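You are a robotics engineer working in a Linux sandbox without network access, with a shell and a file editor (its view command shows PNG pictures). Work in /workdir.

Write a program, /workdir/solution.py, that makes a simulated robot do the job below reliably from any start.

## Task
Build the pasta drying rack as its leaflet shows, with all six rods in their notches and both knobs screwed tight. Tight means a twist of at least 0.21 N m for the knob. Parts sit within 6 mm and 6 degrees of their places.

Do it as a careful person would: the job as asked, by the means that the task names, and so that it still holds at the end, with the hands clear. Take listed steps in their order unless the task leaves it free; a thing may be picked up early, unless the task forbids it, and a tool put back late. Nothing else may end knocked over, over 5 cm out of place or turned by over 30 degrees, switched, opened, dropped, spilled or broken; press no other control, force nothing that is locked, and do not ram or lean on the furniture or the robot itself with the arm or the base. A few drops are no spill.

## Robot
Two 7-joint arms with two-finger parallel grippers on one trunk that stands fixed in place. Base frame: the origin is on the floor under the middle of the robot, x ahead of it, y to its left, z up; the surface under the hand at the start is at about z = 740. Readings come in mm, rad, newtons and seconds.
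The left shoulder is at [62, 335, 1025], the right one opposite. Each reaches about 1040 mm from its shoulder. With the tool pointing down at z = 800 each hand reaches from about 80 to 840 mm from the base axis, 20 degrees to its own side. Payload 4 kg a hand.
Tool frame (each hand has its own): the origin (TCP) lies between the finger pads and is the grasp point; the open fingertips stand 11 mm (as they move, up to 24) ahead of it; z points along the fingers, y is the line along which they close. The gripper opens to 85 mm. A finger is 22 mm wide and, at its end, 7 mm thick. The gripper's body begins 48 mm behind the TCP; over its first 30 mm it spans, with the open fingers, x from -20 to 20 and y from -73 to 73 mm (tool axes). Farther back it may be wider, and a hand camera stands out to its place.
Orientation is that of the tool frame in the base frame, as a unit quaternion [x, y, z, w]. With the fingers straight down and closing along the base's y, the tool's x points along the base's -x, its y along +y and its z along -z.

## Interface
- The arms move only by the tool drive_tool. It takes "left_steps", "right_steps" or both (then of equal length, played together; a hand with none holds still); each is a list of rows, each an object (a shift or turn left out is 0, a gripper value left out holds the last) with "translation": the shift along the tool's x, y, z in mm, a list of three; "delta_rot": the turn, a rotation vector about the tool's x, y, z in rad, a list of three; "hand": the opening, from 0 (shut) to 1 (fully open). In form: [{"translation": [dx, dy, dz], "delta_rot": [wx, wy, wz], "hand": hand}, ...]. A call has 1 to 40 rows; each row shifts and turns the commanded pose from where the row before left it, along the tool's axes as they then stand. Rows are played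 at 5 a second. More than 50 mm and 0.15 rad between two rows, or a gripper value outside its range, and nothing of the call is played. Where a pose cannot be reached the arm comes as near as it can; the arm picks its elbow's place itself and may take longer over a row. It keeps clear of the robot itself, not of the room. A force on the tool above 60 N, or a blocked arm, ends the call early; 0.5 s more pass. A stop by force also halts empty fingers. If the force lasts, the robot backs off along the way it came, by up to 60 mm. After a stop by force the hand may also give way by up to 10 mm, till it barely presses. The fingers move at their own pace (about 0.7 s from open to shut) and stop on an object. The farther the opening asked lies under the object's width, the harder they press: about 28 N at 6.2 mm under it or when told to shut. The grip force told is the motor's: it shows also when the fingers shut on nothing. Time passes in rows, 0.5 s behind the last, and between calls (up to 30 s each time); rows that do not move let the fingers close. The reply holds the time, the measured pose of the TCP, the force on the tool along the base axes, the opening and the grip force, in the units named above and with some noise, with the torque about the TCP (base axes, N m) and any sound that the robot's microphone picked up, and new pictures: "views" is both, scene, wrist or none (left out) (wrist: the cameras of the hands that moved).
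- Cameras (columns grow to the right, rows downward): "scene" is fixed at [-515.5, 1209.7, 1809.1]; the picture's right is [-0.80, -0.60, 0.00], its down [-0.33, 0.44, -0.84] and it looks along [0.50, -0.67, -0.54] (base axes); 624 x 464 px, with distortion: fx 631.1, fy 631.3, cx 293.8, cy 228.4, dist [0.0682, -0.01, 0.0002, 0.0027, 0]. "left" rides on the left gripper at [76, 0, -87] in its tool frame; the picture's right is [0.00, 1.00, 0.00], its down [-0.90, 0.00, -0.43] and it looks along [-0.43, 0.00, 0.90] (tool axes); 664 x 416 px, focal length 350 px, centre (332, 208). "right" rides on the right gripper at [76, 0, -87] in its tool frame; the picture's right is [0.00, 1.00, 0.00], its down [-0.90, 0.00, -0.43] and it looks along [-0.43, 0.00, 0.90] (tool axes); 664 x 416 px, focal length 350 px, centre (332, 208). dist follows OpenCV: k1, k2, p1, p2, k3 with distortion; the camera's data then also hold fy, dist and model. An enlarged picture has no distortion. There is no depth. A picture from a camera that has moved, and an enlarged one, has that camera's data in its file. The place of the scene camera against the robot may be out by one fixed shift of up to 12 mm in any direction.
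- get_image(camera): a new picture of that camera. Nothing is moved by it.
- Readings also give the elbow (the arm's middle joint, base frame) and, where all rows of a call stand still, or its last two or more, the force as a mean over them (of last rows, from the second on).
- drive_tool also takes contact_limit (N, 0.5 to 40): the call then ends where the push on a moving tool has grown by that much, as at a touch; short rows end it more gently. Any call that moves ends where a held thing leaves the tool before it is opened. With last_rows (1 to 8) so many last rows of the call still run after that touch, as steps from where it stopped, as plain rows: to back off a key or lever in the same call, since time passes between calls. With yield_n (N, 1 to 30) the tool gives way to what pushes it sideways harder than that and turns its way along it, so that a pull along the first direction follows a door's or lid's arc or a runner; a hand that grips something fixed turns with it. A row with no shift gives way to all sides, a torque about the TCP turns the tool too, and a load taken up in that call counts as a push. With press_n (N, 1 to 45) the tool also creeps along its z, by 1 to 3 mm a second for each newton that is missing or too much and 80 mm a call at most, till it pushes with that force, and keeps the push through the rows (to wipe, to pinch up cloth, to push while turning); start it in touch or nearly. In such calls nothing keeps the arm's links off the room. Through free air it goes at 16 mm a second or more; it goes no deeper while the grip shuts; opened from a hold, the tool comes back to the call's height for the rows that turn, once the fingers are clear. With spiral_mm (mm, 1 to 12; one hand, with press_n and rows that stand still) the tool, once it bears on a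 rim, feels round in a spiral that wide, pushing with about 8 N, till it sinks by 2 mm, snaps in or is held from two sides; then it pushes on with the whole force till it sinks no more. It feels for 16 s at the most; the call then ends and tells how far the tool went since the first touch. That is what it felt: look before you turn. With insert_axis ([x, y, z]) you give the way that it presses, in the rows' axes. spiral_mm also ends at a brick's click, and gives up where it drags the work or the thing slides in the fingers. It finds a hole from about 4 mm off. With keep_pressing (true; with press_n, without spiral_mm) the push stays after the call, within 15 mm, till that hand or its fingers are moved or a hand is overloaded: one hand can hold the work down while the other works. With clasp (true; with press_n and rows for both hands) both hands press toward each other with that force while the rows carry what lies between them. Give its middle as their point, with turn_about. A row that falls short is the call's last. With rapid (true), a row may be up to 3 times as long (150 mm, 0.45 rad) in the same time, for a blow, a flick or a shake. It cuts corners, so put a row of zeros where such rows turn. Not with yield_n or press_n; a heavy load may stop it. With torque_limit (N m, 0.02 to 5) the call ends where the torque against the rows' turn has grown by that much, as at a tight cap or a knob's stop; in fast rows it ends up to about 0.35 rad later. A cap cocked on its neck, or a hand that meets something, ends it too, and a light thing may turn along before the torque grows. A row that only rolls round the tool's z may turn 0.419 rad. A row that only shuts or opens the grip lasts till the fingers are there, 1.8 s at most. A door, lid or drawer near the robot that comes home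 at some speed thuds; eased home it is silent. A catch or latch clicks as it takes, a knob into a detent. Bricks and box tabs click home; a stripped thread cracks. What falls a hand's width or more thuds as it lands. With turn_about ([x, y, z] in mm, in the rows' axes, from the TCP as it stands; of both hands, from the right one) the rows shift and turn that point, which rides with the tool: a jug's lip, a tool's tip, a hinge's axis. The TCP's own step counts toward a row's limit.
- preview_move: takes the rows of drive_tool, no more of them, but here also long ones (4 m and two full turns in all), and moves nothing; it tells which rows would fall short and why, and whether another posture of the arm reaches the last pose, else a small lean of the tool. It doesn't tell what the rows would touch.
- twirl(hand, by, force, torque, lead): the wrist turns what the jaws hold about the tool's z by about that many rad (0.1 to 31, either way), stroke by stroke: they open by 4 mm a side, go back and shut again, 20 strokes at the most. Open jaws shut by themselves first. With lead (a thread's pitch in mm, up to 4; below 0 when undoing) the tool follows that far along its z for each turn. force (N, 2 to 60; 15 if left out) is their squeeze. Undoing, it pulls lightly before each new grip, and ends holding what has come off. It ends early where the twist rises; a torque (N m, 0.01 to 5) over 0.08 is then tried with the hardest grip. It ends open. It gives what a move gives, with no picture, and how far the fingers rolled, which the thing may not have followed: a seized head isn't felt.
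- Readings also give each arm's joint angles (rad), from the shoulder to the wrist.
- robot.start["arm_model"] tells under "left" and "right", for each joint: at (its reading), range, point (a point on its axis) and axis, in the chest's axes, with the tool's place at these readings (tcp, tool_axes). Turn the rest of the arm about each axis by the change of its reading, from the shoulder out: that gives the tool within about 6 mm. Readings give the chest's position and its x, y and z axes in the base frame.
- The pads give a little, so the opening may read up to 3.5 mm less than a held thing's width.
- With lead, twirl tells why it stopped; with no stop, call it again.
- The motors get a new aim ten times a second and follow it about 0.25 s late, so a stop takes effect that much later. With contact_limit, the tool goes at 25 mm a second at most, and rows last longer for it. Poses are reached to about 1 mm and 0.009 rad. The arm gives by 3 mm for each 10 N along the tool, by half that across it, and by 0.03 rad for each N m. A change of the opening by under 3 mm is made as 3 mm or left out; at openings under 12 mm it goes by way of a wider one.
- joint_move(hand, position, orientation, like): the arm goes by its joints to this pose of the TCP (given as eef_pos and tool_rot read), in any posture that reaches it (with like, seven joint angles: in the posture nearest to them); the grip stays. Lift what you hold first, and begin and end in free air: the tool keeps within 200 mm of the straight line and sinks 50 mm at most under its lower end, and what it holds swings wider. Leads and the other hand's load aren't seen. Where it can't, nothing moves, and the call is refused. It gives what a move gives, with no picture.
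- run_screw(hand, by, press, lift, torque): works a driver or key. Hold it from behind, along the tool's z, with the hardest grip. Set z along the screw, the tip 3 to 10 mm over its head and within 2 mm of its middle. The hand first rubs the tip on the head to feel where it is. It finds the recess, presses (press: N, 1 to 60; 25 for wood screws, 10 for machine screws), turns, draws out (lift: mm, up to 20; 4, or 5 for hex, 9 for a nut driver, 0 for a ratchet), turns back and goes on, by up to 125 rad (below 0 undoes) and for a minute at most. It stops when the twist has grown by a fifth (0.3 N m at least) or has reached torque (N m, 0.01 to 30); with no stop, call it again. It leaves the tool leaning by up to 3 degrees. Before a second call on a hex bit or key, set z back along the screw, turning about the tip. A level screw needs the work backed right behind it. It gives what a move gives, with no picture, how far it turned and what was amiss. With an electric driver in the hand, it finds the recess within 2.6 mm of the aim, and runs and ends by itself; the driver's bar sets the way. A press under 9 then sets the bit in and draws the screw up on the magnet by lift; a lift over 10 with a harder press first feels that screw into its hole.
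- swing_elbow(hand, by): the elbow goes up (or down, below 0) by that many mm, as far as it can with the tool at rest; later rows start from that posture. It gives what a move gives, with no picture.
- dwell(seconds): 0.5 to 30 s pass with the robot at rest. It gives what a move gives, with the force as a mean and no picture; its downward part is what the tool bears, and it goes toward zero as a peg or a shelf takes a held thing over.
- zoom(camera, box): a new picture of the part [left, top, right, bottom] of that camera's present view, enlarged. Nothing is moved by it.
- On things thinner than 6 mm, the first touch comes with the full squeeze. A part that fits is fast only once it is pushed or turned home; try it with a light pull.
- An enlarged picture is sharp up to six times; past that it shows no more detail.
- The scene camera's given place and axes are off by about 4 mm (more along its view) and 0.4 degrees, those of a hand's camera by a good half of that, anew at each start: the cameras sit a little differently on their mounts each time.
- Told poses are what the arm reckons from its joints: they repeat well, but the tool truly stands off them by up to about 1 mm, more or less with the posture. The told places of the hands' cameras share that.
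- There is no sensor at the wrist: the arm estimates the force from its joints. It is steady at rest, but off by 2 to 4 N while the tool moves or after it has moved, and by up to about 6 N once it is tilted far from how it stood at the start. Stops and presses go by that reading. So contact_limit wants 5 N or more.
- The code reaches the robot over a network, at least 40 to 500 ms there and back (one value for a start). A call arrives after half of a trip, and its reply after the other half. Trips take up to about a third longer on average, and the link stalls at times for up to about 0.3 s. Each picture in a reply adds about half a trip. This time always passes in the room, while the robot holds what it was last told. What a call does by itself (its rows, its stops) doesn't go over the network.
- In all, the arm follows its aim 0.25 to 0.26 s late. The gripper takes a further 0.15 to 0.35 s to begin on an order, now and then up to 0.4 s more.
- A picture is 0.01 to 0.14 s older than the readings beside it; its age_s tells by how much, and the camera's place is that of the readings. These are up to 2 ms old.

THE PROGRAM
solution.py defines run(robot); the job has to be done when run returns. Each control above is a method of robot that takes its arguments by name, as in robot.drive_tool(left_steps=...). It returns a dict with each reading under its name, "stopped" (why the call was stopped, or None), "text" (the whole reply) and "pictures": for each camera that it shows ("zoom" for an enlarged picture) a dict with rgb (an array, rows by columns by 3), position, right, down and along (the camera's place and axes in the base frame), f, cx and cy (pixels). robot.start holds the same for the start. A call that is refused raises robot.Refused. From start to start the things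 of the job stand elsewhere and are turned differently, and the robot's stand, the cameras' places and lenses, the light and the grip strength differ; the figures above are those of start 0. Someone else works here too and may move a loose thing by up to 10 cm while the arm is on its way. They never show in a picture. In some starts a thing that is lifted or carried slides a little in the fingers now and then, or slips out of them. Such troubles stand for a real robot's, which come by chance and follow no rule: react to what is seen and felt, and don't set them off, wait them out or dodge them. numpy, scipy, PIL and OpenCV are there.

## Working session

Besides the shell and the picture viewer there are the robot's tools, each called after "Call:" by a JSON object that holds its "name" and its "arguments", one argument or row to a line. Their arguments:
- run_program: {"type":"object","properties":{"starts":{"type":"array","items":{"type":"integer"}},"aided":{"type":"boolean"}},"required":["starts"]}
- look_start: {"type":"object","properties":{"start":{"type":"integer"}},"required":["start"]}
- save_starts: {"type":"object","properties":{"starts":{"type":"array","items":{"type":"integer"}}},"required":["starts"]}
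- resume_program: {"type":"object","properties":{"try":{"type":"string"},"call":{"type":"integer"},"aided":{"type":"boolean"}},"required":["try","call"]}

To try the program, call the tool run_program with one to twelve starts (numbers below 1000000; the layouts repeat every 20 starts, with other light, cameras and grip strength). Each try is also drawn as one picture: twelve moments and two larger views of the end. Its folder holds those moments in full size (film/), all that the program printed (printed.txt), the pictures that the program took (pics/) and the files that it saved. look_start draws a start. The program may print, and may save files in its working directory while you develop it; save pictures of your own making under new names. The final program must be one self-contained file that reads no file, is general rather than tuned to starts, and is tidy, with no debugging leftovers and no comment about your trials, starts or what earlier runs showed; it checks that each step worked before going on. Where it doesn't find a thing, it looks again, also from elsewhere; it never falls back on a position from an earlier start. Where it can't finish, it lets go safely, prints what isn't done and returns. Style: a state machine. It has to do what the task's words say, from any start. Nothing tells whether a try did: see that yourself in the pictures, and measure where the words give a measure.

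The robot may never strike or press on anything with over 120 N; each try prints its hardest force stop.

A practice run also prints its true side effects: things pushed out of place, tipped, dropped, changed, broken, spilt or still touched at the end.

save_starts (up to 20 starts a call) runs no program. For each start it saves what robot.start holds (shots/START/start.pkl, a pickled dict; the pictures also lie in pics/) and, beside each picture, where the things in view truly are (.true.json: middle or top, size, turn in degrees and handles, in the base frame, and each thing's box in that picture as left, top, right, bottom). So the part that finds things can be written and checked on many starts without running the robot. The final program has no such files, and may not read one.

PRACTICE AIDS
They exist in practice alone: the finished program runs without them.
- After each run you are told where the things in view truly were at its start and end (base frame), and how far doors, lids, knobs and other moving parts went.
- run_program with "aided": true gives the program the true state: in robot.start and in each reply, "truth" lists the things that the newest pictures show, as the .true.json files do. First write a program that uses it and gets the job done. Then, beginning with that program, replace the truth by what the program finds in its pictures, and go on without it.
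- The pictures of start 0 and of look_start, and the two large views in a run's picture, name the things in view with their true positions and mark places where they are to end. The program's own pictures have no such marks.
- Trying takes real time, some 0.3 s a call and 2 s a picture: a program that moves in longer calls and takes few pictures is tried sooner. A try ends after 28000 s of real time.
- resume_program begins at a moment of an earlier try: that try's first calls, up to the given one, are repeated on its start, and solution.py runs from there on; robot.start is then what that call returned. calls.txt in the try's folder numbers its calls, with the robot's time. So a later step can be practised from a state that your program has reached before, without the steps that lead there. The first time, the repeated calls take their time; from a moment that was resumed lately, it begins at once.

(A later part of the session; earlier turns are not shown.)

Call:
{"name": "run_program", "arguments": {
  "starts": [40,41,42,43,44,45,46,47],
  "aided": true
}}

```text
start 40: the program ran to its end; ended at 2459 s after 1329 calls; force stops 0; side effects: none; picture: runs/018_start40/film.png
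truly, at the start (base frame, mm): rack base middle [403.0, 39.0, 767.0], turned -166.0 degrees; post middle [446.0, 255.0, 764.0], turned 90.0 degrees; notched arm middle [449.0, 385.0, 761.0], turned -90.0 degrees; keeper strip middle [497.0, -256.0, 763.0], turned 177.0 degrees; post middle [446.0, 317.0, 764.0], turned 90.0 degrees; notched arm middle [435.0, 463.0, 761.0], turned 71.0 degrees; keeper strip middle [542.0, -258.0, 763.0], turned 177.0 degrees; rod middle [268.0, -246.0, 764.0], turned -93.0 degrees; rod middle [305.0, -247.0, 764.0], turned -93.0 degrees; rod middle [342.0, -249.0, 764.0], turned -93.0 degrees; rod middle [379.0, -251.0, 764.0], turned -93.0 degrees; rod middle [416.0, -253.0, 764.0], turned -93.0 degrees; rod middle [453.0, -254.0, 764.0], turned -93.0 degrees; knob middle [265.0, 431.0, 760.0], turned -77.0 degrees; knob middle [245.0, 215.0, 752.0], turned 122.0 degrees; rod board middle [409.0, -252.0, 753.0], turned -93.0 degrees
truly, at the end (base frame, mm): rack base middle [403.0, 39.0, 767.0], turned -166.0 degrees; post middle [514.0, 68.0, 870.0], turned 14.0 degrees; notched arm middle [292.0, 11.0, 949.0], turned 14.0 degrees; keeper strip middle [496.0, -256.0, 763.0], turned 177.0 degrees; post middle [292.0, 11.0, 870.0], turned -166.0 degrees; notched arm middle [514.0, 68.0, 949.0], turned -166.0 degrees; keeper strip middle [541.0, -258.0, 763.0], turned 177.0 degrees; rod middle [484.0, -4.0, 870.0], turned -166.0 degrees; rod middle [304.0, -250.0, 764.0], turned -93.0 degrees; rod middle [341.0, -250.0, 764.0], turned -93.0 degrees; rod middle [395.0, 67.0, 953.0], turned 14.0 degrees; rod middle [388.0, 99.0, 953.0], turned -166.0 degrees; rod middle [410.0, 13.0, 953.0], turned -166.0 degrees; knob middle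 [265.0, 431.0, 760.0], turned -77.0 degrees; knob middle [245.0, 215.0, 752.0], turned 122.0 degrees
ALIGN: a notched arm of the rack is not where it was
ALIGN: a notched arm of the rack is not where it was
CHOOSE: no loose notched arm is in sight
ALIGN: a notched arm of the rack is not where it was
ALIGN: a notched arm of the rack is not where it was
CHOOSE: no loose notched arm is in sight
CHECK: a notched arm of the rack is not where it was
CHECK: a notched arm of the rack is not where it was
ALIGN: a notched arm of the rack is not where it was
ALIGN: a notched arm of the rack is not where it was
ALIGN: a notched arm of the rack is not where it was
ALIGN: a notched arm of the rack is not where it was
ALIGN: a notched arm of the rack is not where it was
ALIGN: a notched arm of the rack is not where it was
ALIGN: a notched arm of the rack is not where it was
Not done: rod (3), keeper strip (2), knob (2)

start 41: the program ran to its end; ended at 1239 s after 676 calls; force stops 0; side effects: none; picture: runs/018_start41/film.png
truly, at the start (base frame, mm): rack base middle [417.0, 122.0, 767.0], turned -88.0 degrees; post middle [446.0, 355.0, 764.0], turned 90.0 degrees; notched arm middle [449.0, 485.0, 761.0], turned -90.0 degrees; keeper strip middle [493.0, -178.0, 763.0], turned -175.0 degrees; post middle [446.0, 417.0, 764.0], turned 90.0 degrees; notched arm middle [449.0, 549.0, 761.0], turned -90.0 degrees; keeper strip middle [538.0, -174.0, 763.0], turned -175.0 degrees; rod middle [264.0, -196.0, 764.0], turned -85.0 degrees; rod middle [301.0, -193.0, 764.0], turned -85.0 degrees; rod middle [338.0, -190.0, 764.0], turned -85.0 degrees; rod middle [375.0, -187.0, 764.0], turned -85.0 degrees; rod middle [412.0, -184.0, 764.0], turned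 -85.0 degrees; rod middle [449.0, -181.0, 764.0], turned -85.0 degrees; knob middle [243.0, 527.0, 755.0], turned -12.0 degrees; knob middle [259.0, 409.0, 760.0], turned 90.0 degrees; rod board middle [405.0, -185.0, 753.0], turned -85.0 degrees
truly, at the end (base frame, mm): rack base middle [417.0, 122.0, 767.0], turned -88.0 degrees; post middle [413.0, 237.0, 870.0], turned -88.0 degrees; notched arm middle [413.0, 237.0, 949.0], turned -86.0 degrees; keeper strip middle [483.0, -162.0, 763.0], turned 179.0 degrees; post middle [422.0, 7.0, 870.0], turned 92.0 degrees; notched arm middle [422.0, 7.0, 949.0], turned 92.0 degrees; keeper strip middle [528.0, -163.0, 763.0], turned 179.0 degrees; rod middle [268.0, -201.0, 762.0], turned -85.0 degrees; rod middle [293.0, -158.0, 764.0], turned -91.0 degrees; rod middle [328.0, -160.0, 764.0], turned -91.0 degrees; rod middle [365.0, -159.0, 764.0], turned -91.0 degrees; rod middle [402.0, -160.0, 764.0], turned -91.0 degrees; rod middle [442.0, 199.0, 873.0], turned -90.0 degrees; knob middle [242.0, 526.0, 755.0], turned -16.0 degrees; knob middle [259.0, 409.0, 760.0], turned 90.0 degrees
ALIGN: a notched arm of the rack is not where it was
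ALIGN: a notched arm of the rack is not where it was
ALIGN: the rod can't be made out in the hand
ALIGN: a notched arm of the rack is not where it was
ALIGN: a notched arm of the rack is not where it was
ALIGN: a notched arm of the rack is not where it was
ALIGN: a notched arm of the rack is not where it was
Not done: rod (6), keeper strip (2), knob (2)

start 42: the program ran to its end; ended at 1443 s after 679 calls; force stops 0; side effects: none; picture: runs/018_start42/film.png
truly, at the start (base frame, mm): rack base middle [396.0, 149.0, 767.0], turned -105.0 degrees; post middle [444.0, 362.0, 764.0], turned 92.0 degrees; notched arm middle [441.0, 492.0, 761.0], turned -88.0 degrees; keeper strip middle [516.0, -227.0, 763.0], turned 178.0 degrees; post middle [441.0, 424.0, 764.0], turned 92.0 degrees; notched arm middle [363.0, 587.0, 761.0], turned 93.0 degrees; keeper strip middle [561.0, -229.0, 763.0], turned 178.0 degrees; rod middle [287.0, -219.0, 764.0], turned -92.0 degrees; rod middle [324.0, -220.0, 764.0], turned -92.0 degrees; rod middle [361.0, -222.0, 764.0], turned -92.0 degrees; rod middle [398.0, -223.0, 764.0], turned -92.0 degrees; rod middle [435.0, -224.0, 764.0], turned -92.0 degrees; rod middle [472.0, -226.0, 764.0], turned -92.0 degrees; knob middle [299.0, 376.0, 760.0], turned -174.0 degrees; knob middle [250.0, 414.0, 760.0], turned 1.0 degrees; rod board middle [428.0, -224.0, 753.0], turned -92.0 degrees
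truly, at the end (base frame, mm): rack base middle [396.0, 150.0, 767.0], turned -105.0 degrees; post middle [366.0, 38.0, 870.0], turned -105.0 degrees; notched arm middle [366.0, 39.0, 949.0], turned 75.0 degrees; keeper strip middle [516.0, -227.0, 763.0], turned 178.0 degrees; post middle [425.0, 261.0, 870.0], turned -105.0 degrees; notched arm middle [425.0, 261.0, 949.0], turned -104.0 degrees; keeper strip middle [561.0, -229.0, 763.0], turned 178.0 degrees; rod middle [287.0, -219.0, 764.0], turned -92.0 degrees; rod middle [441.0, 211.0, 871.0], turned -103.0 degrees; rod middle [361.0, -223.0, 764.0], turned -92.0 degrees; rod middle [398.0, -223.0, 764.0], turned -92.0 degrees; rod middle [435.0, -224.0, 764.0], turned -92.0 degrees; rod middle [463.0, -223.0, 764.0], turned -85.0 degrees; knob middle [299.0, 376.0, 760.0], turned -174.0 degrees; knob middle [250.0, 414.0, 760.0], turned 1.0 degrees
ALIGN: a notched arm of the rack is not where it was
ALIGN: a notched arm of the rack is not where it was
ALIGN: a notched arm of the rack is not where it was
ALIGN: a notched arm of the rack is not where it was
PICK: the rod slipped out of the left hand
ALIGN: a notched arm of the rack is not where it was
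ALIGN: a notched arm of the rack is not where it was
Not done: rod (6), keeper strip (2), knob (2)

start 43: the program ran to its end; ended at 1462 s after 808 calls; force stops 0; side effects: none; picture: runs/018_start43/film.png
truly, at the start (base frame, mm): rack base middle [436.0, 143.0, 767.0], turned -84.0 degrees; post middle [446.0, 355.0, 764.0], turned 90.0 degrees; notched arm middle [449.0, 485.0, 761.0], turned -90.0 degrees; keeper strip middle [501.0, -165.0, 763.0], turned 179.0 degrees; post middle [446.0, 417.0, 764.0], turned 90.0 degrees; notched arm middle [240.0, 556.0, 757.0], turned -174.0 degrees; keeper strip middle [546.0, -166.0, 763.0], turned 179.0 degrees; rod middle [272.0, -161.0, 764.0], turned -91.0 degrees; rod middle [309.0, -162.0, 764.0], turned -91.0 degrees; rod middle [346.0, -162.0, 764.0], turned -91.0 degrees; rod middle [383.0, -163.0, 764.0], turned -91.0 degrees; rod middle [419.0, -163.0, 764.0], turned -91.0 degrees; rod middle [456.0, -164.0, 764.0], turned -91.0 degrees; knob middle [283.0, 340.0, 760.0], turned 66.0 degrees; knob middle [520.0, 602.0, 755.0], turned 172.0 degrees; rod board middle [413.0, -163.0, 753.0], turned -91.0 degrees
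truly, at the end (base frame, mm): rack base middle [483.0, 241.0, 767.0], turned -42.0 degrees; post middle [398.0, 318.0, 870.0], turned -42.0 degrees; notched arm middle [569.0, 165.0, 949.0], turned 137.0 degrees; keeper strip middle [500.0, -165.0, 763.0], turned 179.0 degrees; post middle [569.0, 165.0, 870.0], turned 138.0 degrees; notched arm middle [398.0, 318.0, 949.0], turned -43.0 degrees; keeper strip middle [545.0, -166.0, 763.0], turned 179.0 degrees; rod middle [406.0, 273.0, 874.0], turned -40.0 degrees; rod middle [308.0, -160.0, 764.0], turned -91.0 degrees; rod middle [345.0, -162.0, 764.0], turned -91.0 degrees; rod middle [383.0, -166.0, 764.0], turned -91.0 degrees; rod middle [419.0, -163.0, 764.0], turned -91.0 degrees; rod middle [456.0, -164.0, 764.0], turned -91.0 degrees; knob middle [279.0, 400.0, 760.0], turned 71.0 degrees; knob middle [499.0, 676.0, 755.0], turned -175.0 degrees
ALIGN: it found no way there; nothing moved
ALIGN: it found no way there; nothing moved
ALIGN: a notched arm of the rack is not where it was
ALIGN: a notched arm of the rack is not where it was
ALIGN: a notched arm of the rack is not where it was
ALIGN: a notched arm of the rack is not where it was
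ALIGN: a notched arm of the rack is not where it was
ALIGN: a notched arm of the rack is not where it was
ALIGN: a notched arm of the rack is not where it was
Not done: rod (6), keeper strip (2), knob (2)

start 44: the program ran to its end; ended at 1368 s after 662 calls; force stops 0; side effects: none; picture: runs/018_start44/film.png
truly, at the start (base frame, mm): rack base middle [386.0, 133.0, 767.0], turned 163.0 degrees; post middle [431.0, 362.0, 764.0], turned 88.0 degrees; notched arm middle [438.0, 492.0, 761.0], turned -92.0 degrees; keeper strip middle [506.0, -185.0, 763.0], turned 180.0 degrees; post middle [433.0, 424.0, 764.0], turned 88.0 degrees; notched arm middle [349.0, 594.0, 761.0], turned 91.0 degrees; keeper strip middle [551.0, -185.0, 763.0], turned 180.0 degrees; rod middle [277.0, -184.0, 764.0], turned -90.0 degrees; rod middle [314.0, -184.0, 764.0], turned -90.0 degrees; rod middle [351.0, -184.0, 764.0], turned -90.0 degrees; rod middle [388.0, -184.0, 764.0], turned -90.0 degrees; rod middle [425.0, -184.0, 764.0], turned -90.0 degrees; rod middle [462.0, -185.0, 764.0], turned -90.0 degrees; knob middle [285.0, 399.0, 760.0], turned 25.0 degrees; knob middle [235.0, 311.0, 755.0], turned -170.0 degrees; rod board middle [418.0, -184.0, 753.0], turned -90.0 degrees
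truly, at the end (base frame, mm): rack base middle [386.0, 132.0, 767.0], turned 163.0 degrees; post middle [496.0, 100.0, 870.0], turned -16.0 degrees; notched arm middle [497.0, 100.0, 949.0], turned 164.0 degrees; keeper strip middle [505.0, -185.0, 763.0], turned 180.0 degrees; post middle [276.0, 165.0, 870.0], turned 163.0 degrees; notched arm middle [276.0, 165.0, 949.0], turned -18.0 degrees; keeper strip middle [550.0, -185.0, 763.0], turned 180.0 degrees; rod middle [276.0, -184.0, 764.0], turned -90.0 degrees; rod middle [313.0, -184.0, 764.0], turned -90.0 degrees; rod middle [351.0, -186.0, 764.0], turned -91.0 degrees; rod middle [387.0, -184.0, 764.0], turned -90.0 degrees; rod middle [320.0, 122.0, 868.0], turned 164.0 degrees; rod middle [462.0, -184.0, 764.0], turned -90.0 degrees; knob middle [285.0, 399.0, 760.0], turned 25.0 degrees; knob middle [235.0, 311.0, 755.0], turned -170.0 degrees
ALIGN: a notched arm of the rack is not where it was
ALIGN: a notched arm of the rack is not where it was
ALIGN: a notched arm of the rack is not where it was
CHOOSE: no loose notched arm is in sight
ALIGN: a notched arm of the rack is not where it was
CHOOSE: no loose notched arm is in sight
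ALIGN: a notched arm of the rack is not where it was
Not done: rod (6), keeper strip (2), knob (2)

start 45: the program ran to its end; ended at 1651 s after 894 calls; force stops 0; side effects: none; picture: runs/018_start45/film.png
truly, at the start (base frame, mm): rack base middle [445.0, 125.0, 767.0], turned -163.0 degrees; post middle [496.0, 305.0, 764.0], turned 90.0 degrees; notched arm middle [499.0, 435.0, 761.0], turned -90.0 degrees; keeper strip middle [541.0, -162.0, 763.0], turned -178.0 degrees; post middle [496.0, 367.0, 764.0], turned 90.0 degrees; notched arm middle [545.0, 523.0, 761.0], turned -68.0 degrees; keeper strip middle [586.0, -160.0, 763.0], turned -178.0 degrees; rod middle [312.0, -171.0, 764.0], turned -88.0 degrees; rod middle [349.0, -170.0, 764.0], turned -88.0 degrees; rod middle [386.0, -168.0, 764.0], turned -88.0 degrees; rod middle [423.0, -167.0, 764.0], turned -88.0 degrees; rod middle [460.0, -165.0, 764.0], turned -88.0 degrees; rod middle [497.0, -164.0, 764.0], turned -88.0 degrees; knob middle [285.0, 299.0, 755.0], turned -84.0 degrees; knob middle [366.0, 522.0, 760.0], turned -76.0 degrees; pasta rack leaflet middle [787.0, 122.0, 873.0], turned -76.0 degrees
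truly, at the end (base frame, mm): rack base middle [445.0, 125.0, 767.0], turned -163.0 degrees; post middle [334.0, 91.0, 870.0], turned -163.0 degrees; notched arm middle [334.0, 91.0, 949.0], turned 17.0 degrees; keeper strip middle [540.0, -162.0, 763.0], turned -178.0 degrees; post middle [555.0, 158.0, 870.0], turned 17.0 degrees; notched arm middle [555.0, 158.0, 949.0], turned -163.0 degrees; keeper strip middle [585.0, -160.0, 763.0], turned -178.0 degrees; rod middle [517.0, 118.0, 870.0], turned -164.0 degrees; rod middle [348.0, -171.0, 764.0], turned -88.0 degrees; rod middle [385.0, -168.0, 764.0], turned -88.0 degrees; rod middle [422.0, -166.0, 764.0], turned -88.0 degrees; rod middle [459.0, -166.0, 764.0], turned -88.0 degrees; rod middle [496.0, -164.0, 764.0], turned -88.0 degrees; knob middle [285.0, 299.0, 755.0], turned -84.0 degrees; knob middle [366.0, 522.0, 760.0], turned -76.0 degrees
PICK: the notched arm slipped out of the left hand
PICK: the notched arm slipped out of the left hand
ALIGN: a notched arm of the rack is not where it was
ALIGN: a notched arm of the rack is not where it was
ALIGN: a notched arm of the rack is not where it was
ALIGN: a notched arm of the rack is not where it was
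ALIGN: a notched arm of the rack is not where it was
ALIGN: a notched arm of the rack is not where it was
ALIGN: a notched arm of the rack is not where it was
Not done: rod (6), keeper strip (2), knob (2)

start 46: the program ran to its end; ended at 1533 s after 842 calls; force stops 0; side effects: none; picture: runs/018_start46/film.png
truly, at the start (base frame, mm): rack base middle [456.0, 164.0, 767.0], turned 29.0 degrees; post middle [496.0, 355.0, 764.0], turned 90.0 degrees; notched arm middle [499.0, 485.0, 761.0], turned -90.0 degrees; keeper strip middle [548.0, -167.0, 763.0], turned 177.0 degrees; post middle [496.0, 417.0, 764.0], turned 90.0 degrees; notched arm middle [503.0, 588.0, 761.0], turned -120.0 degrees; keeper strip middle [593.0, -169.0, 763.0], turned 177.0 degrees; rod middle [319.0, -155.0, 764.0], turned -93.0 degrees; rod middle [356.0, -157.0, 764.0], turned -93.0 degrees; rod middle [393.0, -159.0, 764.0], turned -93.0 degrees; rod middle [430.0, -161.0, 764.0], turned -93.0 degrees; rod middle [467.0, -163.0, 764.0], turned -93.0 degrees; rod middle [504.0, -164.0, 764.0], turned -93.0 degrees; knob middle [305.0, 606.0, 755.0], turned 8.0 degrees; knob middle [347.0, 483.0, 760.0], turned -34.0 degrees; rod board middle [460.0, -162.0, 753.0], turned -93.0 degrees
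truly, at the end (base frame, mm): rack base middle [457.0, 163.0, 767.0], turned 30.0 degrees; post middle [357.0, 106.0, 870.0], turned -150.0 degrees; notched arm middle [357.0, 106.0, 949.0], turned 30.0 degrees; keeper strip middle [547.0, -167.0, 763.0], turned 177.0 degrees; post middle [557.0, 222.0, 870.0], turned 30.0 degrees; notched arm middle [558.0, 222.0, 949.0], turned -148.0 degrees; keeper strip middle [592.0, -169.0, 763.0], turned 177.0 degrees; rod middle [319.0, -156.0, 764.0], turned -93.0 degrees; rod middle [355.0, -157.0, 764.0], turned -93.0 degrees; rod middle [392.0, -159.0, 764.0], turned -93.0 degrees; rod middle [429.0, -159.0, 764.0], turned -93.0 degrees; rod middle [520.0, 167.0, 866.0], turned 30.0 degrees; rod middle [503.0, -164.0, 764.0], turned -93.0 degrees; knob middle [305.0, 606.0, 755.0], turned 8.0 degrees; knob middle [347.0, 483.0, 760.0], turned -34.0 degrees
ALIGN: a notched arm of the rack is not where it was
ALIGN: a notched arm of the rack is not where it was
ALIGN: a notched arm of the rack is not where it was
ALIGN: a notched arm of the rack is not where it was
ALIGN: a notched arm of the rack is not where it was
ALIGN: a notched arm of the rack is not where it was
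ALIGN: a notched arm of the rack is not where it was
Not done: rod (6), keeper strip (2), knob (2)

start 47: the program ran to its end; ended at 921 s after 459 calls; force stops 0; side effects: none; picture: runs/018_start47/film.png
truly, at the start (base frame, mm): rack base middle [432.0, 129.0, 767.0], turned -94.0 degrees; post middle [437.0, 346.0, 764.0], turned 89.0 degrees; notched arm middle [442.0, 476.0, 761.0], turned -91.0 degrees; keeper strip middle [487.0, -195.0, 763.0], turned 178.0 degrees; post middle [438.0, 408.0, 764.0], turned 89.0 degrees; notched arm middle [383.0, 559.0, 761.0], turned 111.0 degrees; keeper strip middle [532.0, -196.0, 763.0], turned 178.0 degrees; rod middle [258.0, -189.0, 764.0], turned -92.0 degrees; rod middle [295.0, -190.0, 764.0], turned -92.0 degrees; rod middle [332.0, -191.0, 764.0], turned -92.0 degrees; rod middle [369.0, -192.0, 764.0], turned -92.0 degrees; rod middle [406.0, -193.0, 764.0], turned -92.0 degrees; rod middle [443.0, -194.0, 764.0], turned -92.0 degrees; knob middle [287.0, 303.0, 755.0], turned -180.0 degrees; knob middle [250.0, 452.0, 760.0], turned -17.0 degrees; pasta rack leaflet middle [719.0, 216.0, 873.0], turned -82.0 degrees
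truly, at the end (base frame, mm): rack base middle [432.0, 129.0, 767.0], turned -94.0 degrees; post middle [441.0, 244.0, 870.0], turned -95.0 degrees; notched arm middle [423.0, 14.0, 949.0], turned 86.0 degrees; keeper strip middle [487.0, -195.0, 763.0], turned 178.0 degrees; post middle [423.0, 15.0, 870.0], turned 86.0 degrees; notched arm middle [383.0, 559.0, 761.0], turned 111.0 degrees; keeper strip middle [532.0, -196.0, 763.0], turned 178.0 degrees; rod middle [295.0, -190.0, 764.0], turned -92.0 degrees; rod middle [332.0, -191.0, 764.0], turned -92.0 degrees; rod middle [369.0, -192.0, 764.0], turned -92.0 degrees; rod middle [406.0, -193.0, 764.0], turned -92.0 degrees; rod middle [443.0, -194.0, 764.0], turned -92.0 degrees; knob middle [287.0, 303.0, 755.0], turned -180.0 degrees; knob middle [250.0, 452.0, 760.0], turned -17.0 degrees
CHOOSE: no notched arm can be gripped so that it reaches its place
CHOOSE: no notched arm can be gripped so that it reaches its place
CHOOSE: no notched arm can be gripped so that it reaches its place
CHOOSE: no notched arm can be gripped so that it reaches its place
CHOOSE: no notched arm can be gripped so that it reaches its place
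CHOOSE: no notched arm can be gripped so that it reaches its place
CHOOSE: no notched arm can be gripped so that it reaches its place
Not done: notched arm (1), rod (6), keeper strip (2), knob (2)
```

```bash
cd /workdir && ls runs/018_start41 | head -20; grep -n "##\|STATE" runs/018_start41/log.txt | head -70
```

```text
calls.txt
film
film.png
fits.pkl
log.txt
pics
printed.txt
s0000_survey.pkl
s0058_approach.pkl
s0058_choose.pkl
s0066_pick.pkl
s0077_align.pkl
s0087_insert.pkl
s0104_check.pkl
s0109_approach.pkl
s0109_choose.pkl
s0116_pick.pkl
s0127_align.pkl
s0137_insert.pkl
s0154_check.pkl
1:   0.0 STATE survey call 0
65: 138.5 STATE choose call 58
66: 138.5 STATE approach call 58 post left tilt 39/50 [445.9, 417.1, 765.5] [90.0, -0.1, 89.9] -> [421.7, 7.6, 869.3] [92.1, 0.0, -0.1]
73: 180.9 STATE pick call 66
79: 193.9 STATE align call 77
89: 212.2 STATE insert call 87
94: 229.6 STATE check call 104
99: 233.1 ## post placed: [1.2 0.5] 0.95
100: 233.1 STATE choose call 109
101: 233.1 STATE approach call 109 post left tilt 39/50 [446.2, 354.3, 764.3] [90.1, 0.2, 89.8] -> [411.8, 236.6, 870.0] [-87.6, 0.0, -0.1]
106: 246.7 STATE pick call 116
112: 259.4 STATE align call 127
121: 274.3 STATE insert call 137
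126: 292.1 STATE check call 154
131: 295.6 ## post placed: [2.2 0.3] 0.91
132: 295.6 STATE choose call 159
133: 295.6 STATE approach call 159 notched arm left tilt 0/0 [449.1, 549.0, 762.9] [-90.1, 0.0, 0.1] -> [424.0, 7.0, 948.8] [92.6, 0.0, 0.1]
139: 304.7 STATE pick call 166
144: 318.4 STATE align call 177
154: 332.5 STATE insert call 187
158: 345.4 STATE check call 199
162: 348.8 ## notched arm placed: [0.4 0.5] 0.9
163: 348.8 STATE choose call 204
164: 348.8 STATE approach call 204 notched arm left tilt 0/0 [449.6, 485.3, 761.7] [-90.1, -0.1, 0.1] -> [411.9, 236.9, 949.2] [-87.4, -0.0, -0.1]
170: 360.2 STATE pick call 211
177: 373.9 STATE align call 222
185: 385.5 STATE insert call 231
189: 396.1 STATE check call 240
194: 399.6 ## notched arm placed: [0.7 0.9] 0.88
195: 399.6 STATE choose call 245
196: 399.6 STATE approach call 245 rod left tilt 0/0 [338.8, -189.0, 766.2] [-175.3, 0.0, 90.7] -> [448.4, 123.8, 953.0] [-177.4, -0.1, 90.0]
206: 411.5 STATE pick call 253
212: 423.8 STATE align call 264
218: 431.4 ## ALIGN: a notched arm of the rack is not where it was
219: 431.4 STATE recover call 269
221: 433.7 STATE lay_down call 271
229: 453.6 STATE choose call 280
230: 453.6 STATE survey call 280
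279: 506.8 STATE choose call 308
280: 506.8 STATE approach call 308 rod left tilt 0/0 [301.7, -192.3, 765.7] [-175.4, 0.0, 90.7] -> [445.5, 124.1, 954.6] [-177.5, 0.0, 90.2]
291: 536.2 STATE pick call 318
297: 551.4 STATE align call 333
303: 559.3 ## ALIGN: a notched arm of the rack is not where it was
304: 559.3 STATE recover call 338
306: 561.6 STATE lay_down call 340
313: 581.2 STATE choose call 349
314: 581.2 STATE survey call 349
360: 633.4 STATE choose call 377
361: 633.4 STATE approach call 377 rod left tilt 1/0 [265.9, -195.4, 766.7] [-175.7, 0.0, 89.0] -> [444.5, 123.5, 955.1] [-177.6, 0.3, 90.0]
371: 679.6 STATE pick call 387
376: 695.2 STATE align call 402
382: 702.9 ## ALIGN: the rod can't be made out in the hand
383: 702.9 STATE recover call 407
385: 705.5 STATE lay_down call 409
394: 723.3 STATE choose call 418
395: 723.3 STATE survey call 418
441: 774.1 STATE choose call 445
442: 774.1 STATE approach call 445 rod left tilt 0/0 [366.1, -158.2, 766.7] [179.0, 0.0, 90.6] -> [445.5, 124.0, 955.8] [-177.6, 0.2, 90.1]
453: 820.1 STATE pick call 454
459: 835.5 STATE align call 469
465: 842.7 ## ALIGN: a notched arm of the rack is not where it was
466: 842.7 STATE recover call 474
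468: 845.0 STATE lay_down call 476
475: 863.7 STATE choose call 485
476: 863.7 STATE survey call 485
523: 915.6 STATE choose call 511
524: 915.6 STATE approach call 511 rod left tilt 0/0 [440.1, -160.8, 766.2] [178.8, 0.0, 89.9] -> [445.7, 123.3, 954.9] [-177.7, 0.1, 90.1]
535: 962.1 STATE pick call 521
540: 980.8 STATE align call 540
546: 987.0 ## ALIGN: a notched arm of the rack is not where it was
```

View /workdir/runs/018_start41/film.png

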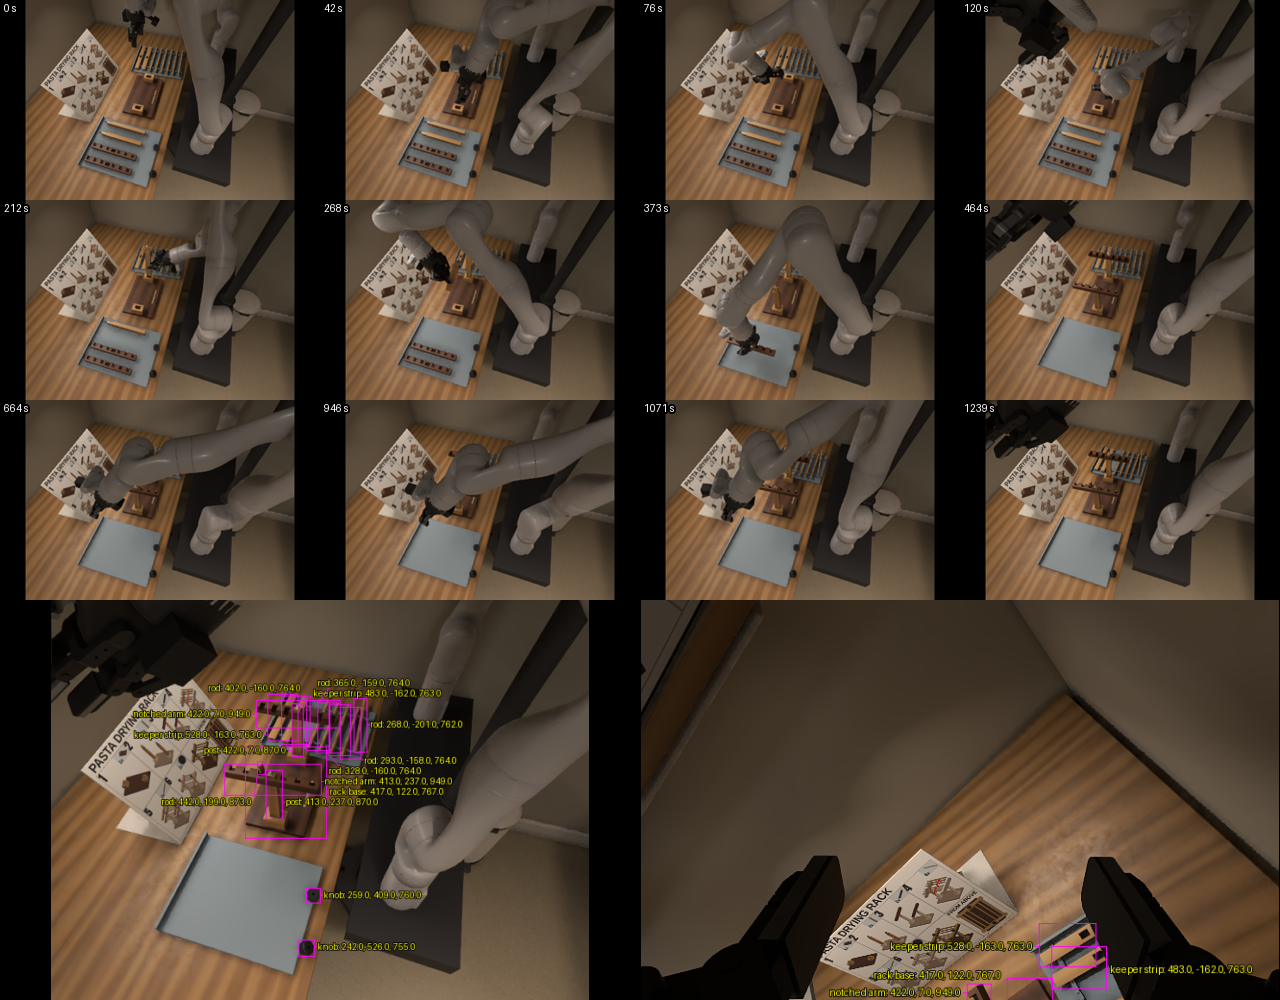

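```bash
cd /workdir && sed -n 196,230p runs/018_start41/log.txt; sed -n 361,395p runs/018_start41/log.txt; tail -22 runs/018_start41/log.txt; cat dev/ov.py dev/dbg.py
```

```text
 399.6 STATE approach call 245 rod left tilt 0/0 [338.8, -189.0, 766.2] [-175.3, 0.0, 90.7] -> [448.4, 123.8, 953.0] [-177.4, -0.1, 90.0]
 406.5   jump left [351.7, -252.2, 1043.5] [-86.3, -16.5, -173.3] dq 0.02 dt 4.5
 408.1   jump left [342.2, -230.7, 850.2] [-85.3, -0.7, 180.0] dq 0.03 dt 1.6
 409.1   creep [-0.09 -0.01 -0.80 0.00 0.00 0.00]
 411.5   creep [0.18 0.22 0.40 -0.08 -0.08 0.16]
 411.5    best rod [48, 49] [338.5, -191.3, 767.2] [-175.4, -0.1, 89.6] d [0.45 0.95 -2.24 -1.03 -0.11 0.13] sup 0.91 len 714
 411.5    fit rod [48, 49] [265.2, -197.1, 766.1] [-175.6, -0.0, 89.7] d [-0.30 0.85 -2.01 0.42 0.24 0.03] sup 0.85 len 687
 411.5    fit rod [48, 49] [375.1, -188.3, 767.0] [-175.4, -0.1, 89.9] d [0.94 0.54 -1.84 -0.44 -0.01 0.07] sup 0.93 len 589
 411.5    fit rod [48, 49] [302.0, -194.1, 765.8] [-175.6, 0.0, 89.9] d [-0.19 0.42 -2.07 0.42 0.22 0.00] sup 0.85 len 484
 411.5    fit rod [48, 49] [411.9, -185.3, 766.7] [-175.4, -0.0, 89.8] d [0.94 0.02 -2.02 -0.39 0.04 0.04] sup 0.90 len 708
 411.5 STATE pick call 253
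 416.0   descended [[-0.69, 0.05, 0.48]] dt 2.7
 417.8   guarded left left [ 0.   0.4 -0.3] F [ 1.5 -1.1  1.3]
 418.9   creep [0.18 0.21 -0.50 0.00 0.00 0.00]
 423.8   creep [-0.11 0.09 0.50 -0.08 -0.08 0.00]
 423.8    fit rod* [50] [-42.0, -0.2, 13.7] [90.0, 0.1, -90.9] d [-0.17 -0.37 0.14 -0.66 0.04 -0.00] sup 0.94 len 159
 423.8 STATE align call 264
 426.6   jump left [583.9, -3.7, 1279.1] [-92.7, -19.6, -150.5] dq 0.05 dt 2.8
 428.9   jump left [449.0, 82.0, 1038.1] [-87.2, -1.0, 180.0] dq 0.04 dt 2.3
 431.4   creep [0.39 0.02 0.41 -0.08 -0.08 -0.00]
 431.4    fit rod* [51] [-42.0, -0.3, 13.8] [90.1, 0.1, -90.9] d [-0.11 -0.07 0.02 0.07 -0.05 -0.00] sup 0.95 len 162
 431.4    fit arm [51] [424.8, 7.3, 948.7] [92.7, -0.4, 0.0] d [0.00 0.00 0.00 0.00 0.00 0.00] sup 0.00 len 0
 431.4 ## ALIGN: a notched arm of the rack is not where it was
 431.4 STATE recover call 269
 433.7   creep [0.31 -0.52 0.63 0.00 0.00 0.00]
 433.7 STATE lay_down call 271
 436.9   jump left [335.0, -222.7, 1237.1] [-89.6, -32.1, -165.5] dq 0.03 dt 3.2
 439.2   jump left [341.6, -233.0, 851.4] [-85.4, -0.5, -179.9] dq 0.02 dt 2.3
 440.2   creep [0.39 0.03 0.31 -0.06 -0.41 -0.00]
 440.2    fit rod* [52] [-42.2, -0.3, 13.8] [90.1, 0.1, -90.3] d [-0.03 0.03 0.18 0.59 -0.04 -0.00] sup 0.92 len 161
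 449.6    STOP left stopped in row 38 (left hand): the force on the tool changed by as much as was asked; the commanded pose now lies on the row's line, as far along as t
 449.6   guarded left left [-0.   0.4  3.7] F [ 0.5 -0.1  1.6]
 450.7   creep [0.31 -0.08 -0.00 0.00 0.00 0.00]
 453.6 STATE choose call 280
 453.6 STATE survey call 280
 633.4 STATE approach call 377 rod left tilt 1/0 [265.9, -195.4, 766.7] [-175.7, 0.0, 89.0] -> [444.5, 123.5, 955.1] [-177.6, 0.3, 90.0]
 667.6   jump left [551.4, 246.9, 1088.0] [-22.1, -29.5, 171.6] dq 0.02 dt 3.6
 671.0   jump left [509.3, -18.7, 1051.0] [-50.9, -21.8, 172.8] dq 0.02 dt 3.4
 674.5   jump left [276.4, -261.2, 1036.0] [-86.3, -15.5, -175.2] dq 0.03 dt 3.5
 676.1   jump left [269.1, -237.6, 849.4] [-85.7, 1.0, 180.0] dq 0.04 dt 1.6
 677.2   creep [-0.20 -0.22 -0.90 -0.00 -0.00 -0.08]
 679.6   creep [0.29 0.12 0.09 -0.08 -0.08 0.08]
 679.6    best rod [72, 73] [265.0, -196.9, 765.5] [-175.4, 3.4, 89.7] d [1.10 -1.12 -1.45 0.72 0.36 -3.44] sup 0.93 len 695
 679.6    fit rod [72, 73] [302.6, -194.1, 765.8] [-175.7, -0.1, 89.7] d [0.76 0.50 -1.54 -0.13 0.21 0.08] sup 0.91 len 590
 679.6    fit rod [72, 73] [338.9, -191.0, 765.6] [-175.4, -0.0, 90.0] d [0.73 -0.46 -1.57 -0.84 -0.14 0.01] sup 0.88 len 725
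 679.6 STATE pick call 387
 687.1   descended [[-0.05, -0.41, -0.42]] dt 5.8
 689.0   guarded left left [-0.3 -0.4 -0.9] F [ 0.8 -2.1  0.2]
 690.1   creep [0.30 -0.08 -0.50 0.08 0.08 -0.00]
 695.2    fit rod* [74] [-42.2, -0.1, 12.9] [89.9, -0.1, -90.1] d [-0.11 0.21 -0.39 -0.20 -0.17 0.00] sup 0.92 len 158
 695.2 STATE align call 402
 698.3   jump left [578.6, -6.8, 1278.9] [-92.5, -19.2, -150.6] dq 0.01 dt 3.1
 700.6   jump left [444.9, 81.3, 1038.7] [-87.5, -0.1, -179.7] dq 0.04 dt 2.3
 702.9   creep [0.32 -0.39 0.20 -0.08 -0.08 0.08]
 702.9    fit rod* [75] [-42.6, -0.7, 15.7] [89.6, -0.1, -93.2] d [-0.58 -2.86 0.44 -3.11 0.32 -0.00] sup 0.16 len 191
 702.9    fit rod* [75] [-54.4, 0.7, 32.8] [90.3, 0.1, -125.8] d [0.80 -20.01 12.21 -35.69 -0.47 0.01] sup 0.24 len 262
 702.9 ## ALIGN: the rod can't be made out in the hand
 702.9 STATE recover call 407
 705.5   creep [-0.04 -0.09 0.36 -0.13 -0.07 -0.04]
 705.5 STATE lay_down call 409
 708.9   jump left [264.8, -233.6, 1221.2] [-88.5, -32.7, -169.7] dq 0.04 dt 3.4
 711.2   jump left [268.2, -239.1, 848.2] [-85.5, 0.2, 179.9] dq 0.02 dt 2.3
 712.3   creep [0.27 0.32 -0.50 -0.09 0.24 -0.32]
 712.3    fit rod* [76] [-49.8, -0.1, 10.9] [89.6, -0.1, -87.0] d [0.02 1.96 7.58 3.11 0.31 0.00] sup 0.63 len 138
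 712.3    fit rod* [76] [-51.7, 0.1, 7.1] [89.7, -0.1, -84.8] d [0.16 5.72 9.50 5.33 0.18 0.00] sup 0.66 len 128
 719.5    STOP left stopped in row 28 (left hand): the force on the tool changed by as much as was asked; the commanded pose now lies on the row's line, as far along as t
 719.5   guarded left left [-0.2 -0.7 24.1] F [ 0.1 -3.   1.9]
 720.5   creep [0.16 -1.09 -0.22 0.07 0.09 -0.08]
 723.3 STATE choose call 418
 723.3 STATE survey call 418
1203.5    fit rod [120, 121] [402.2, -160.4, 765.2] [179.0, 0.0, 90.1] d [0.91 -1.74 -1.78 -0.11 0.11 -0.01] sup 0.90 len 487
1203.5    fit keeper [120, 121] [483.4, -162.0, 764.6] [-1.0, 0.7, -0.2] d [-0.50 -0.14 0.50 -0.26 2.14 0.07] sup 0.93 len 980
1203.5 STATE pick call 654
1207.7   descended [[-0.33, -0.17, 0.31]] dt 2.5
1209.5   guarded left left [ 0.  -0.6  0.1] F [-1.1 -0.2  0.5]
1210.6   creep [0.30 -0.00 -0.40 0.00 0.00 0.00]
1215.7   creep [0.20 -0.10 0.10 0.08 0.08 0.00]
1215.7    fit rod* [122] [-42.5, 0.0, 13.3] [89.8, 0.1, -91.1] d [0.04 0.20 -0.38 -0.46 0.01 0.00] sup 0.93 len 159
1215.7 STATE align call 665
1217.4   jump left [452.3, -223.2, 1050.3] [-92.4, -13.7, -169.4] dq 0.02 dt 1.7
1219.8   jump left [445.8, 81.4, 1039.4] [-87.6, -1.1, -179.7] dq 0.02 dt 2.4
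1222.1   creep [0.12 -0.39 0.10 -0.08 -0.08 -0.00]
1222.1    fit rod* [123] [-42.4, -0.1, 13.1] [89.9, 0.1, -90.9] d [-0.17 0.17 -0.01 0.12 -0.10 -0.00] sup 0.96 len 159
1222.1    fit arm [123] [421.3, 7.2, 950.3] [92.5, -0.4, -0.3] d [0.00 0.00 0.00 -0.00 -0.00 -0.00] sup 0.00 len 0
1222.1 ## ALIGN: a notched arm of the rack is not where it was
1222.1 STATE finish call 670
1230.0    STOP left stopped in row 36 (left hand): the force on the tool changed by as much as was asked; the commanded pose now lies on the row's line, as far along as t
1230.0   guarded left left [  0.8  -0.8 134.2] F [ 2.  -4.5  1.1]
1231.0   creep [0.48 0.41 -0.50 -0.33 0.48 -0.33]
1236.0   jump left [441.6, 171.2, 1004.3] [-87.3, -1.6, -179.4] dq 0.03 dt 1.4
1239.0   jump left [439.1, 535.5, 1424.8] [-46.7, -19.1, -128.5] dq 0.05 dt 3.0
1239.0 ## Not done: rod (6), keeper strip (2), knob (2)
# usage: ov.py run cols scale n1 n2 ...  -> dev/m1.png with the fits drawn
import glob
for f in sorted(glob.glob('dev/p[1-6]_*.py'))+['dev/dbg.py']: exec(open(f).read())
sys.path.insert(0,'dev'); from mont import mont
run=sys.argv[1]; run=run if '/' in run else glob.glob('runs/'+run+'*')[0]
F=loadfits(run); ims=[]; ns=[int(a) for a in sys.argv[4:]]
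for n in ns:
    v=loadview(run,n); items=[(SH[f[1]],v.tool@f[4] if f[7] else f[4]) for f in F if n in f[0] and f[1] in SH][-4:]
    ims.append(overlay(v,items,scale=float(sys.argv[3])))
mont(ims,'dev/m1.png',int(sys.argv[2]),1,ns)
import pickle,sys,glob,json
def overlay(view,items,out=None,scale=1,screens=(),gamma=0.75):
    im=cv2.resize(view.rgb[:,:,::-1],None,fx=scale,fy=scale,interpolation=cv2.INTER_CUBIC)
    im=(255*(im/255.)**gamma).astype(np.uint8)
    for k,(shape,pose) in enumerate(items):
        l,_,_=edge_points(shape,apply(inv(pose),view.camera[:3,3]),max(1.0,5*np.median(view.project(pose[None,:3,3])[1])/view.focal/scale))
        P=apply(pose,l); P=P[view.sees(P,list(items)+list(screens))]
        for u in view.project(P)[0]*scale-0.5:
            cv2.circle(im,(int(u[0]*16),int(u[1]*16)),8,[(0,255,0),(255,255,0),(255,0,255),(0,255,255)][k%4],-1,cv2.LINE_AA,4)
    if out: cv2.imwrite(out,im)
    return im
def told_camera(p):
    u,_,vt=np.linalg.svd(np.c_[p['right'],p['down'],p['along']]); return frame(u@vt,p['position'])
def show(T):
    return '%s %s'%(np.round(T[:3,3],2).tolist(),np.round(Rotation.from_matrix(T[:3,:3]).as_euler('ZYX',degrees=True),2).tolist())
np.set_printoptions(precision=2,suppress=True,linewidth=200)
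def loadview(run,n):
    d=pickle.load(open(f'{run}/v{n:03d}.pkl','rb'))
    v=View(dict(rgb=cv2.imdecode(d['png'],1),f=d['f'],cx=d['c'][0],cy=d['c'][1]),d['camera'],d['tool'],d['width']); v.n=n
    return v
def loadfits(run):
    out=[]
    with open(run+'/fits.pkl','rb') as f:
        while True:
            try: out.append(pickle.load(f))
            except EOFError: return out
SH={s.name:s for s in list(globals().values()) if isinstance(s,Shape)}
def ortho(view,z,origin,size,res=1.0):
    """picture of plane z; origin pose (x up, y left), size (nx, ny) mm centred"""
    xs=(size[0]/2-(np.arange(int(size[0]/res))+.5)*res); ys=(size[1]/2-(np.arange(int(size[1]/res))+.5)*res)
    P=apply(origin,np.stack(np.broadcast_arrays(xs[:,None],ys[None],0),-1).reshape(-1,3)); P[:,2]=z
    px=view.project(P)[0].reshape(len(xs),len(ys),2)
    im=cv2.remap(view.rgb[:,:,::-1].copy(),(px-0.5).astype(np.float32),None,cv2.INTER_CUBIC)
    return (255*(im/255.)**0.7).astype(np.uint8)
```

```bash
cd /workdir && for s in 40 41 42 43 44 45 46 47; do echo "== $s"; grep "placed\|STOP" runs/018_start$s/log.txt | grep -v "changed by as much" | cut -c1-170; grep -A1 "STOP" runs/018_start$s/log.txt | grep guarded | head -8; done
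```

```text
== 40
 254.8 ## post placed: [2.1 0.6] 0.93
 323.2 ## post placed: [0.8 0.5] 0.82
 384.7 ## notched arm placed: [0.9 0.5] 0.84
 452.2 ## notched arm placed: [0.6 0.5] 0.84
 890.7 ## notched arm placed: [2.4 0.6] 0.82
1334.5 ## rod placed: [2.7 0.3] 0.91
 233.5   guarded left left [ 0.1 -0.5 35. ] F [-1.1 -1.   0.1]
 307.3   guarded left left [-0.3  1.  34.1] F [0.3 0.1 2.5]
 523.8   guarded left left [ 0.5 -0.8  6.2] F [ 0.7 -1.1  1.8]
 666.8   guarded left left [-0.1 -1.1  5.6] F [-0.4  0.   3. ]
 952.5   guarded left left [ 0.4 -0.5  3.5] F [ 0.3 -0.9  1.9]
1100.7   guarded left left [0.3 0.1 4.8] F [ 0.4 -1.1  2.1]
1668.6   guarded left left [-0.1 -0.3  3.5] F [ 0.9 -1.5  1.3]
1815.5   guarded left left [0.9 1.  5. ] F [ 0.5 -1.6  1.6]
== 41
 233.1 ## post placed: [1.2 0.5] 0.95
 295.6 ## post placed: [2.2 0.3] 0.91
 348.8 ## notched arm placed: [0.4 0.5] 0.9
 399.6 ## notched arm placed: [0.7 0.9] 0.88
 449.6   guarded left left [-0.   0.4  3.7] F [ 0.5 -0.1  1.6]
 577.3   guarded left left [ 0.2 -0.3  4.5] F [ 0.2 -1.9  1.3]
 719.5   guarded left left [-0.2 -0.7 24.1] F [ 0.1 -3.   1.9]
 859.9   guarded left left [0.4 0.7 6.1] F [ 0.2 -1.   3. ]
1004.0   guarded left left [-0.5 -0.8  4.4] F [-0.4 -1.5  1.2]
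1117.4   guarded left left [-0.1  2.3  8.2] F [ 1.6 -2.3  2. ]
1230.0   guarded left left [  0.8  -0.8 134.2] F [ 2.  -4.5  1.1]
== 42
 232.6 ## post placed: [2.4 0.7] 0.86
 306.7 ## post placed: [1.5 0.5] 0.73
 375.1 ## notched arm placed: [1.2 0.3] 0.82
 456.6 ## notched arm placed: [0.7 0.1] 0.82
1156.6    STOP left stopped in row 5 (left hand): the held thing left the tool; the commanded pose is now the measured one
 224.1   guarded left left [ 0.6 -0.5  4.3] F [-1.5  2.5  3.6]
 298.3   guarded left left [ 0.4 -0.4  3.2] F [-1.7 -0.5  2.6]
 539.3   guarded left left [ 0.8 -0.2  3.3] F [-1.9  0.1  2.3]
 707.4   guarded left left [-0.1 -1.   5.8] F [-2.   0.4  3.2]
1038.9   guarded left left [0.4 0.1 3.2] F [-1.5  0.9  2.8]
1435.8   guarded left left [  1.6   0.7 209.8] F [-2.3  0.1  1.7]
== 43
 219.6 ## post placed: [1.  0.6] 0.91
 283.5 ## post placed: [1.6 0.6] 0.88
 339.2 ## notched arm placed: [0.5 0.4] 0.84
 625.7 ## notched arm placed: [1.1 0.4] 0.84
 276.4   guarded left left [ 0.5 -0.1  3.6] F [1. 2. 0.]
 388.4   guarded left left [-1.2 -1.9  3.8] F [-0.8 -1.  -2. ]
 501.4   guarded left left [-0.  -1.6  4.1] F [-1.9 -0.2  0. ]
 816.3   guarded left left [ 0.2 -0.8  4.2] F [ 0.5 -0.4  0.2]
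 962.5   guarded left left [ 0.4 -0.5  3.7] F [-0.1  1.2 -0.3]
1093.2   guarded left left [ 0.1 -0.5  3.9] F [-0.3  2.1  0.6]
1230.7   guarded left left [0.2 0.1 3.2] F [-1.2  1.7  0.8]
1344.9   guarded left left [0.2 0.9 2.4] F [ 0.9 -1.7 -0.7]
== 44
 255.5 ## post placed: [0.5 0.9] 0.96
 357.4 ## post placed: [1.1 0.6] 0.85
 421.8 ## notched arm placed: [0.3 0.9] 0.89
 492.4 ## notched arm placed: [0.8 1. ] 0.84
 317.5   guarded left left [-0.2  0.  35.9] F [ 0.   1.7 -0.7]
 333.3   guarded left left [ 0.4  0.2 36.1] F [ 0.2 -0.9  0.1]
 569.9   guarded left left [1.1 0.8 4. ] F [-1.4  1.3  1.6]
 707.4   guarded left left [ 0.6 -1.2  5.9] F [ 0.2 -0.4  0.5]
 857.7   guarded left left [0.2 1.3 4.2] F [-0.9 -0.7  0.7]
1120.4   guarded left left [0.2 1.  7.1] F [-0.8  0.8  2.8]
1359.7   guarded left left [  0.6   0.3 131. ] F [ 2.3 -1.2  1.3]
== 45
 212.3 ## post placed: [1.2 0.4] 0.92
 366.4 ## post placed: [2.  1.9] 0.83
 421.1 ## notched arm placed: [1.2 0.6] 0.88
 441.1    STOP left stopped in row 5 (left hand): the held thing left the tool; the commanded pose is now the measured one
 551.5    STOP left stopped in row 5 (left hand): the held thing left the tool; the commanded pose is now the measured one
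 696.2 ## notched arm placed: [0.4 0.6] 0.81
 269.2   guarded left left [ 1.   0.2 36.3] F [-1.5  0.   1.1]
 281.2   guarded left left [ 0.1 -0.2 36.5] F [-1.6 -0.6  0.6]
 293.6   guarded left left [-0.   0.2 36.4] F [-1.4 -0.6  1.8]
 305.6   guarded left left [ 0.2 -0.3 36.3] F [-1.4  0.3  1.5]
 311.4   guarded left left [-0.  -0.5 36.2] F [-2.3 -0.6  0.3]
 329.9   guarded left left [ 0.2 -0.3 36.8] F [-0.8 -1.   1.9]
 335.9   guarded left left [-0.7  0.8 33.9] F [-1.8  0.   0.6]
 347.9   guarded left left [-0.2 -0.2 36.5] F [-1.2 -0.1  1.2]
== 46
 222.4 ## post placed: [1.6 0.6] 0.87
 416.4 ## post placed: [1.7 0.5] 0.77
 476.4 ## notched arm placed: [0.4 0.3] 0.85
 538.5 ## notched arm placed: [0.5 0.6] 0.81
 279.5   guarded left left [-0.8  1.2 33.8] F [-0.6  3.8 -1.5]
 292.6   guarded left left [ 0.   0.4 33.8] F [-0.7  1.3 -0.6]
 305.5   guarded left left [-0.7  0.9 34.1] F [-3.3  2.5  0.4]
 318.7   guarded left left [ 0.1  0.9 34.4] F [-2.7  2.7 -0.5]
 328.4   guarded left left [-0.4  0.4 34.7] F [-2.   1.9 -0.6]
 341.9   guarded left left [-0.3  1.1 34.5] F [-1.6  3.  -1. ]
 354.9   guarded left left [-0.   1.1 34.2] F [-1.7  0.5 -1.8]
 367.8   guarded left left [ 0.2  0.4 36.8] F [-1.1  1.2 -1.6]
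== 47
 224.3 ## post placed: [0.3 1. ] 0.96
 356.3 ## post placed: [0.8 0.5] 0.88
 416.2 ## notched arm placed: [0.9 0.5] 0.9
 281.2   guarded left left [ 0.6 -0.4 36.6] F [-0.4 -0.8 -0.6]
 290.3   guarded left left [-1.4  0.1 34.4] F [-3.4 -1.9  0.1]
 302.4   guarded left left [-0.1 -0.2 38.8] F [-0.6 -1.2 -0.4]
 314.6   guarded left left [-0.  -0.9 38.6] F [-0.2 -2.7 -0.8]
 326.8   guarded left left [ 0.4  0.1 38.8] F [-1.3 -1.6 -1.8]
```

```bash
cd /workdir && export OMP_NUM_THREADS=1 && python3 dev/ov.py 018_start41 2 1 51 74 75 76
```

```text
(no output)
```

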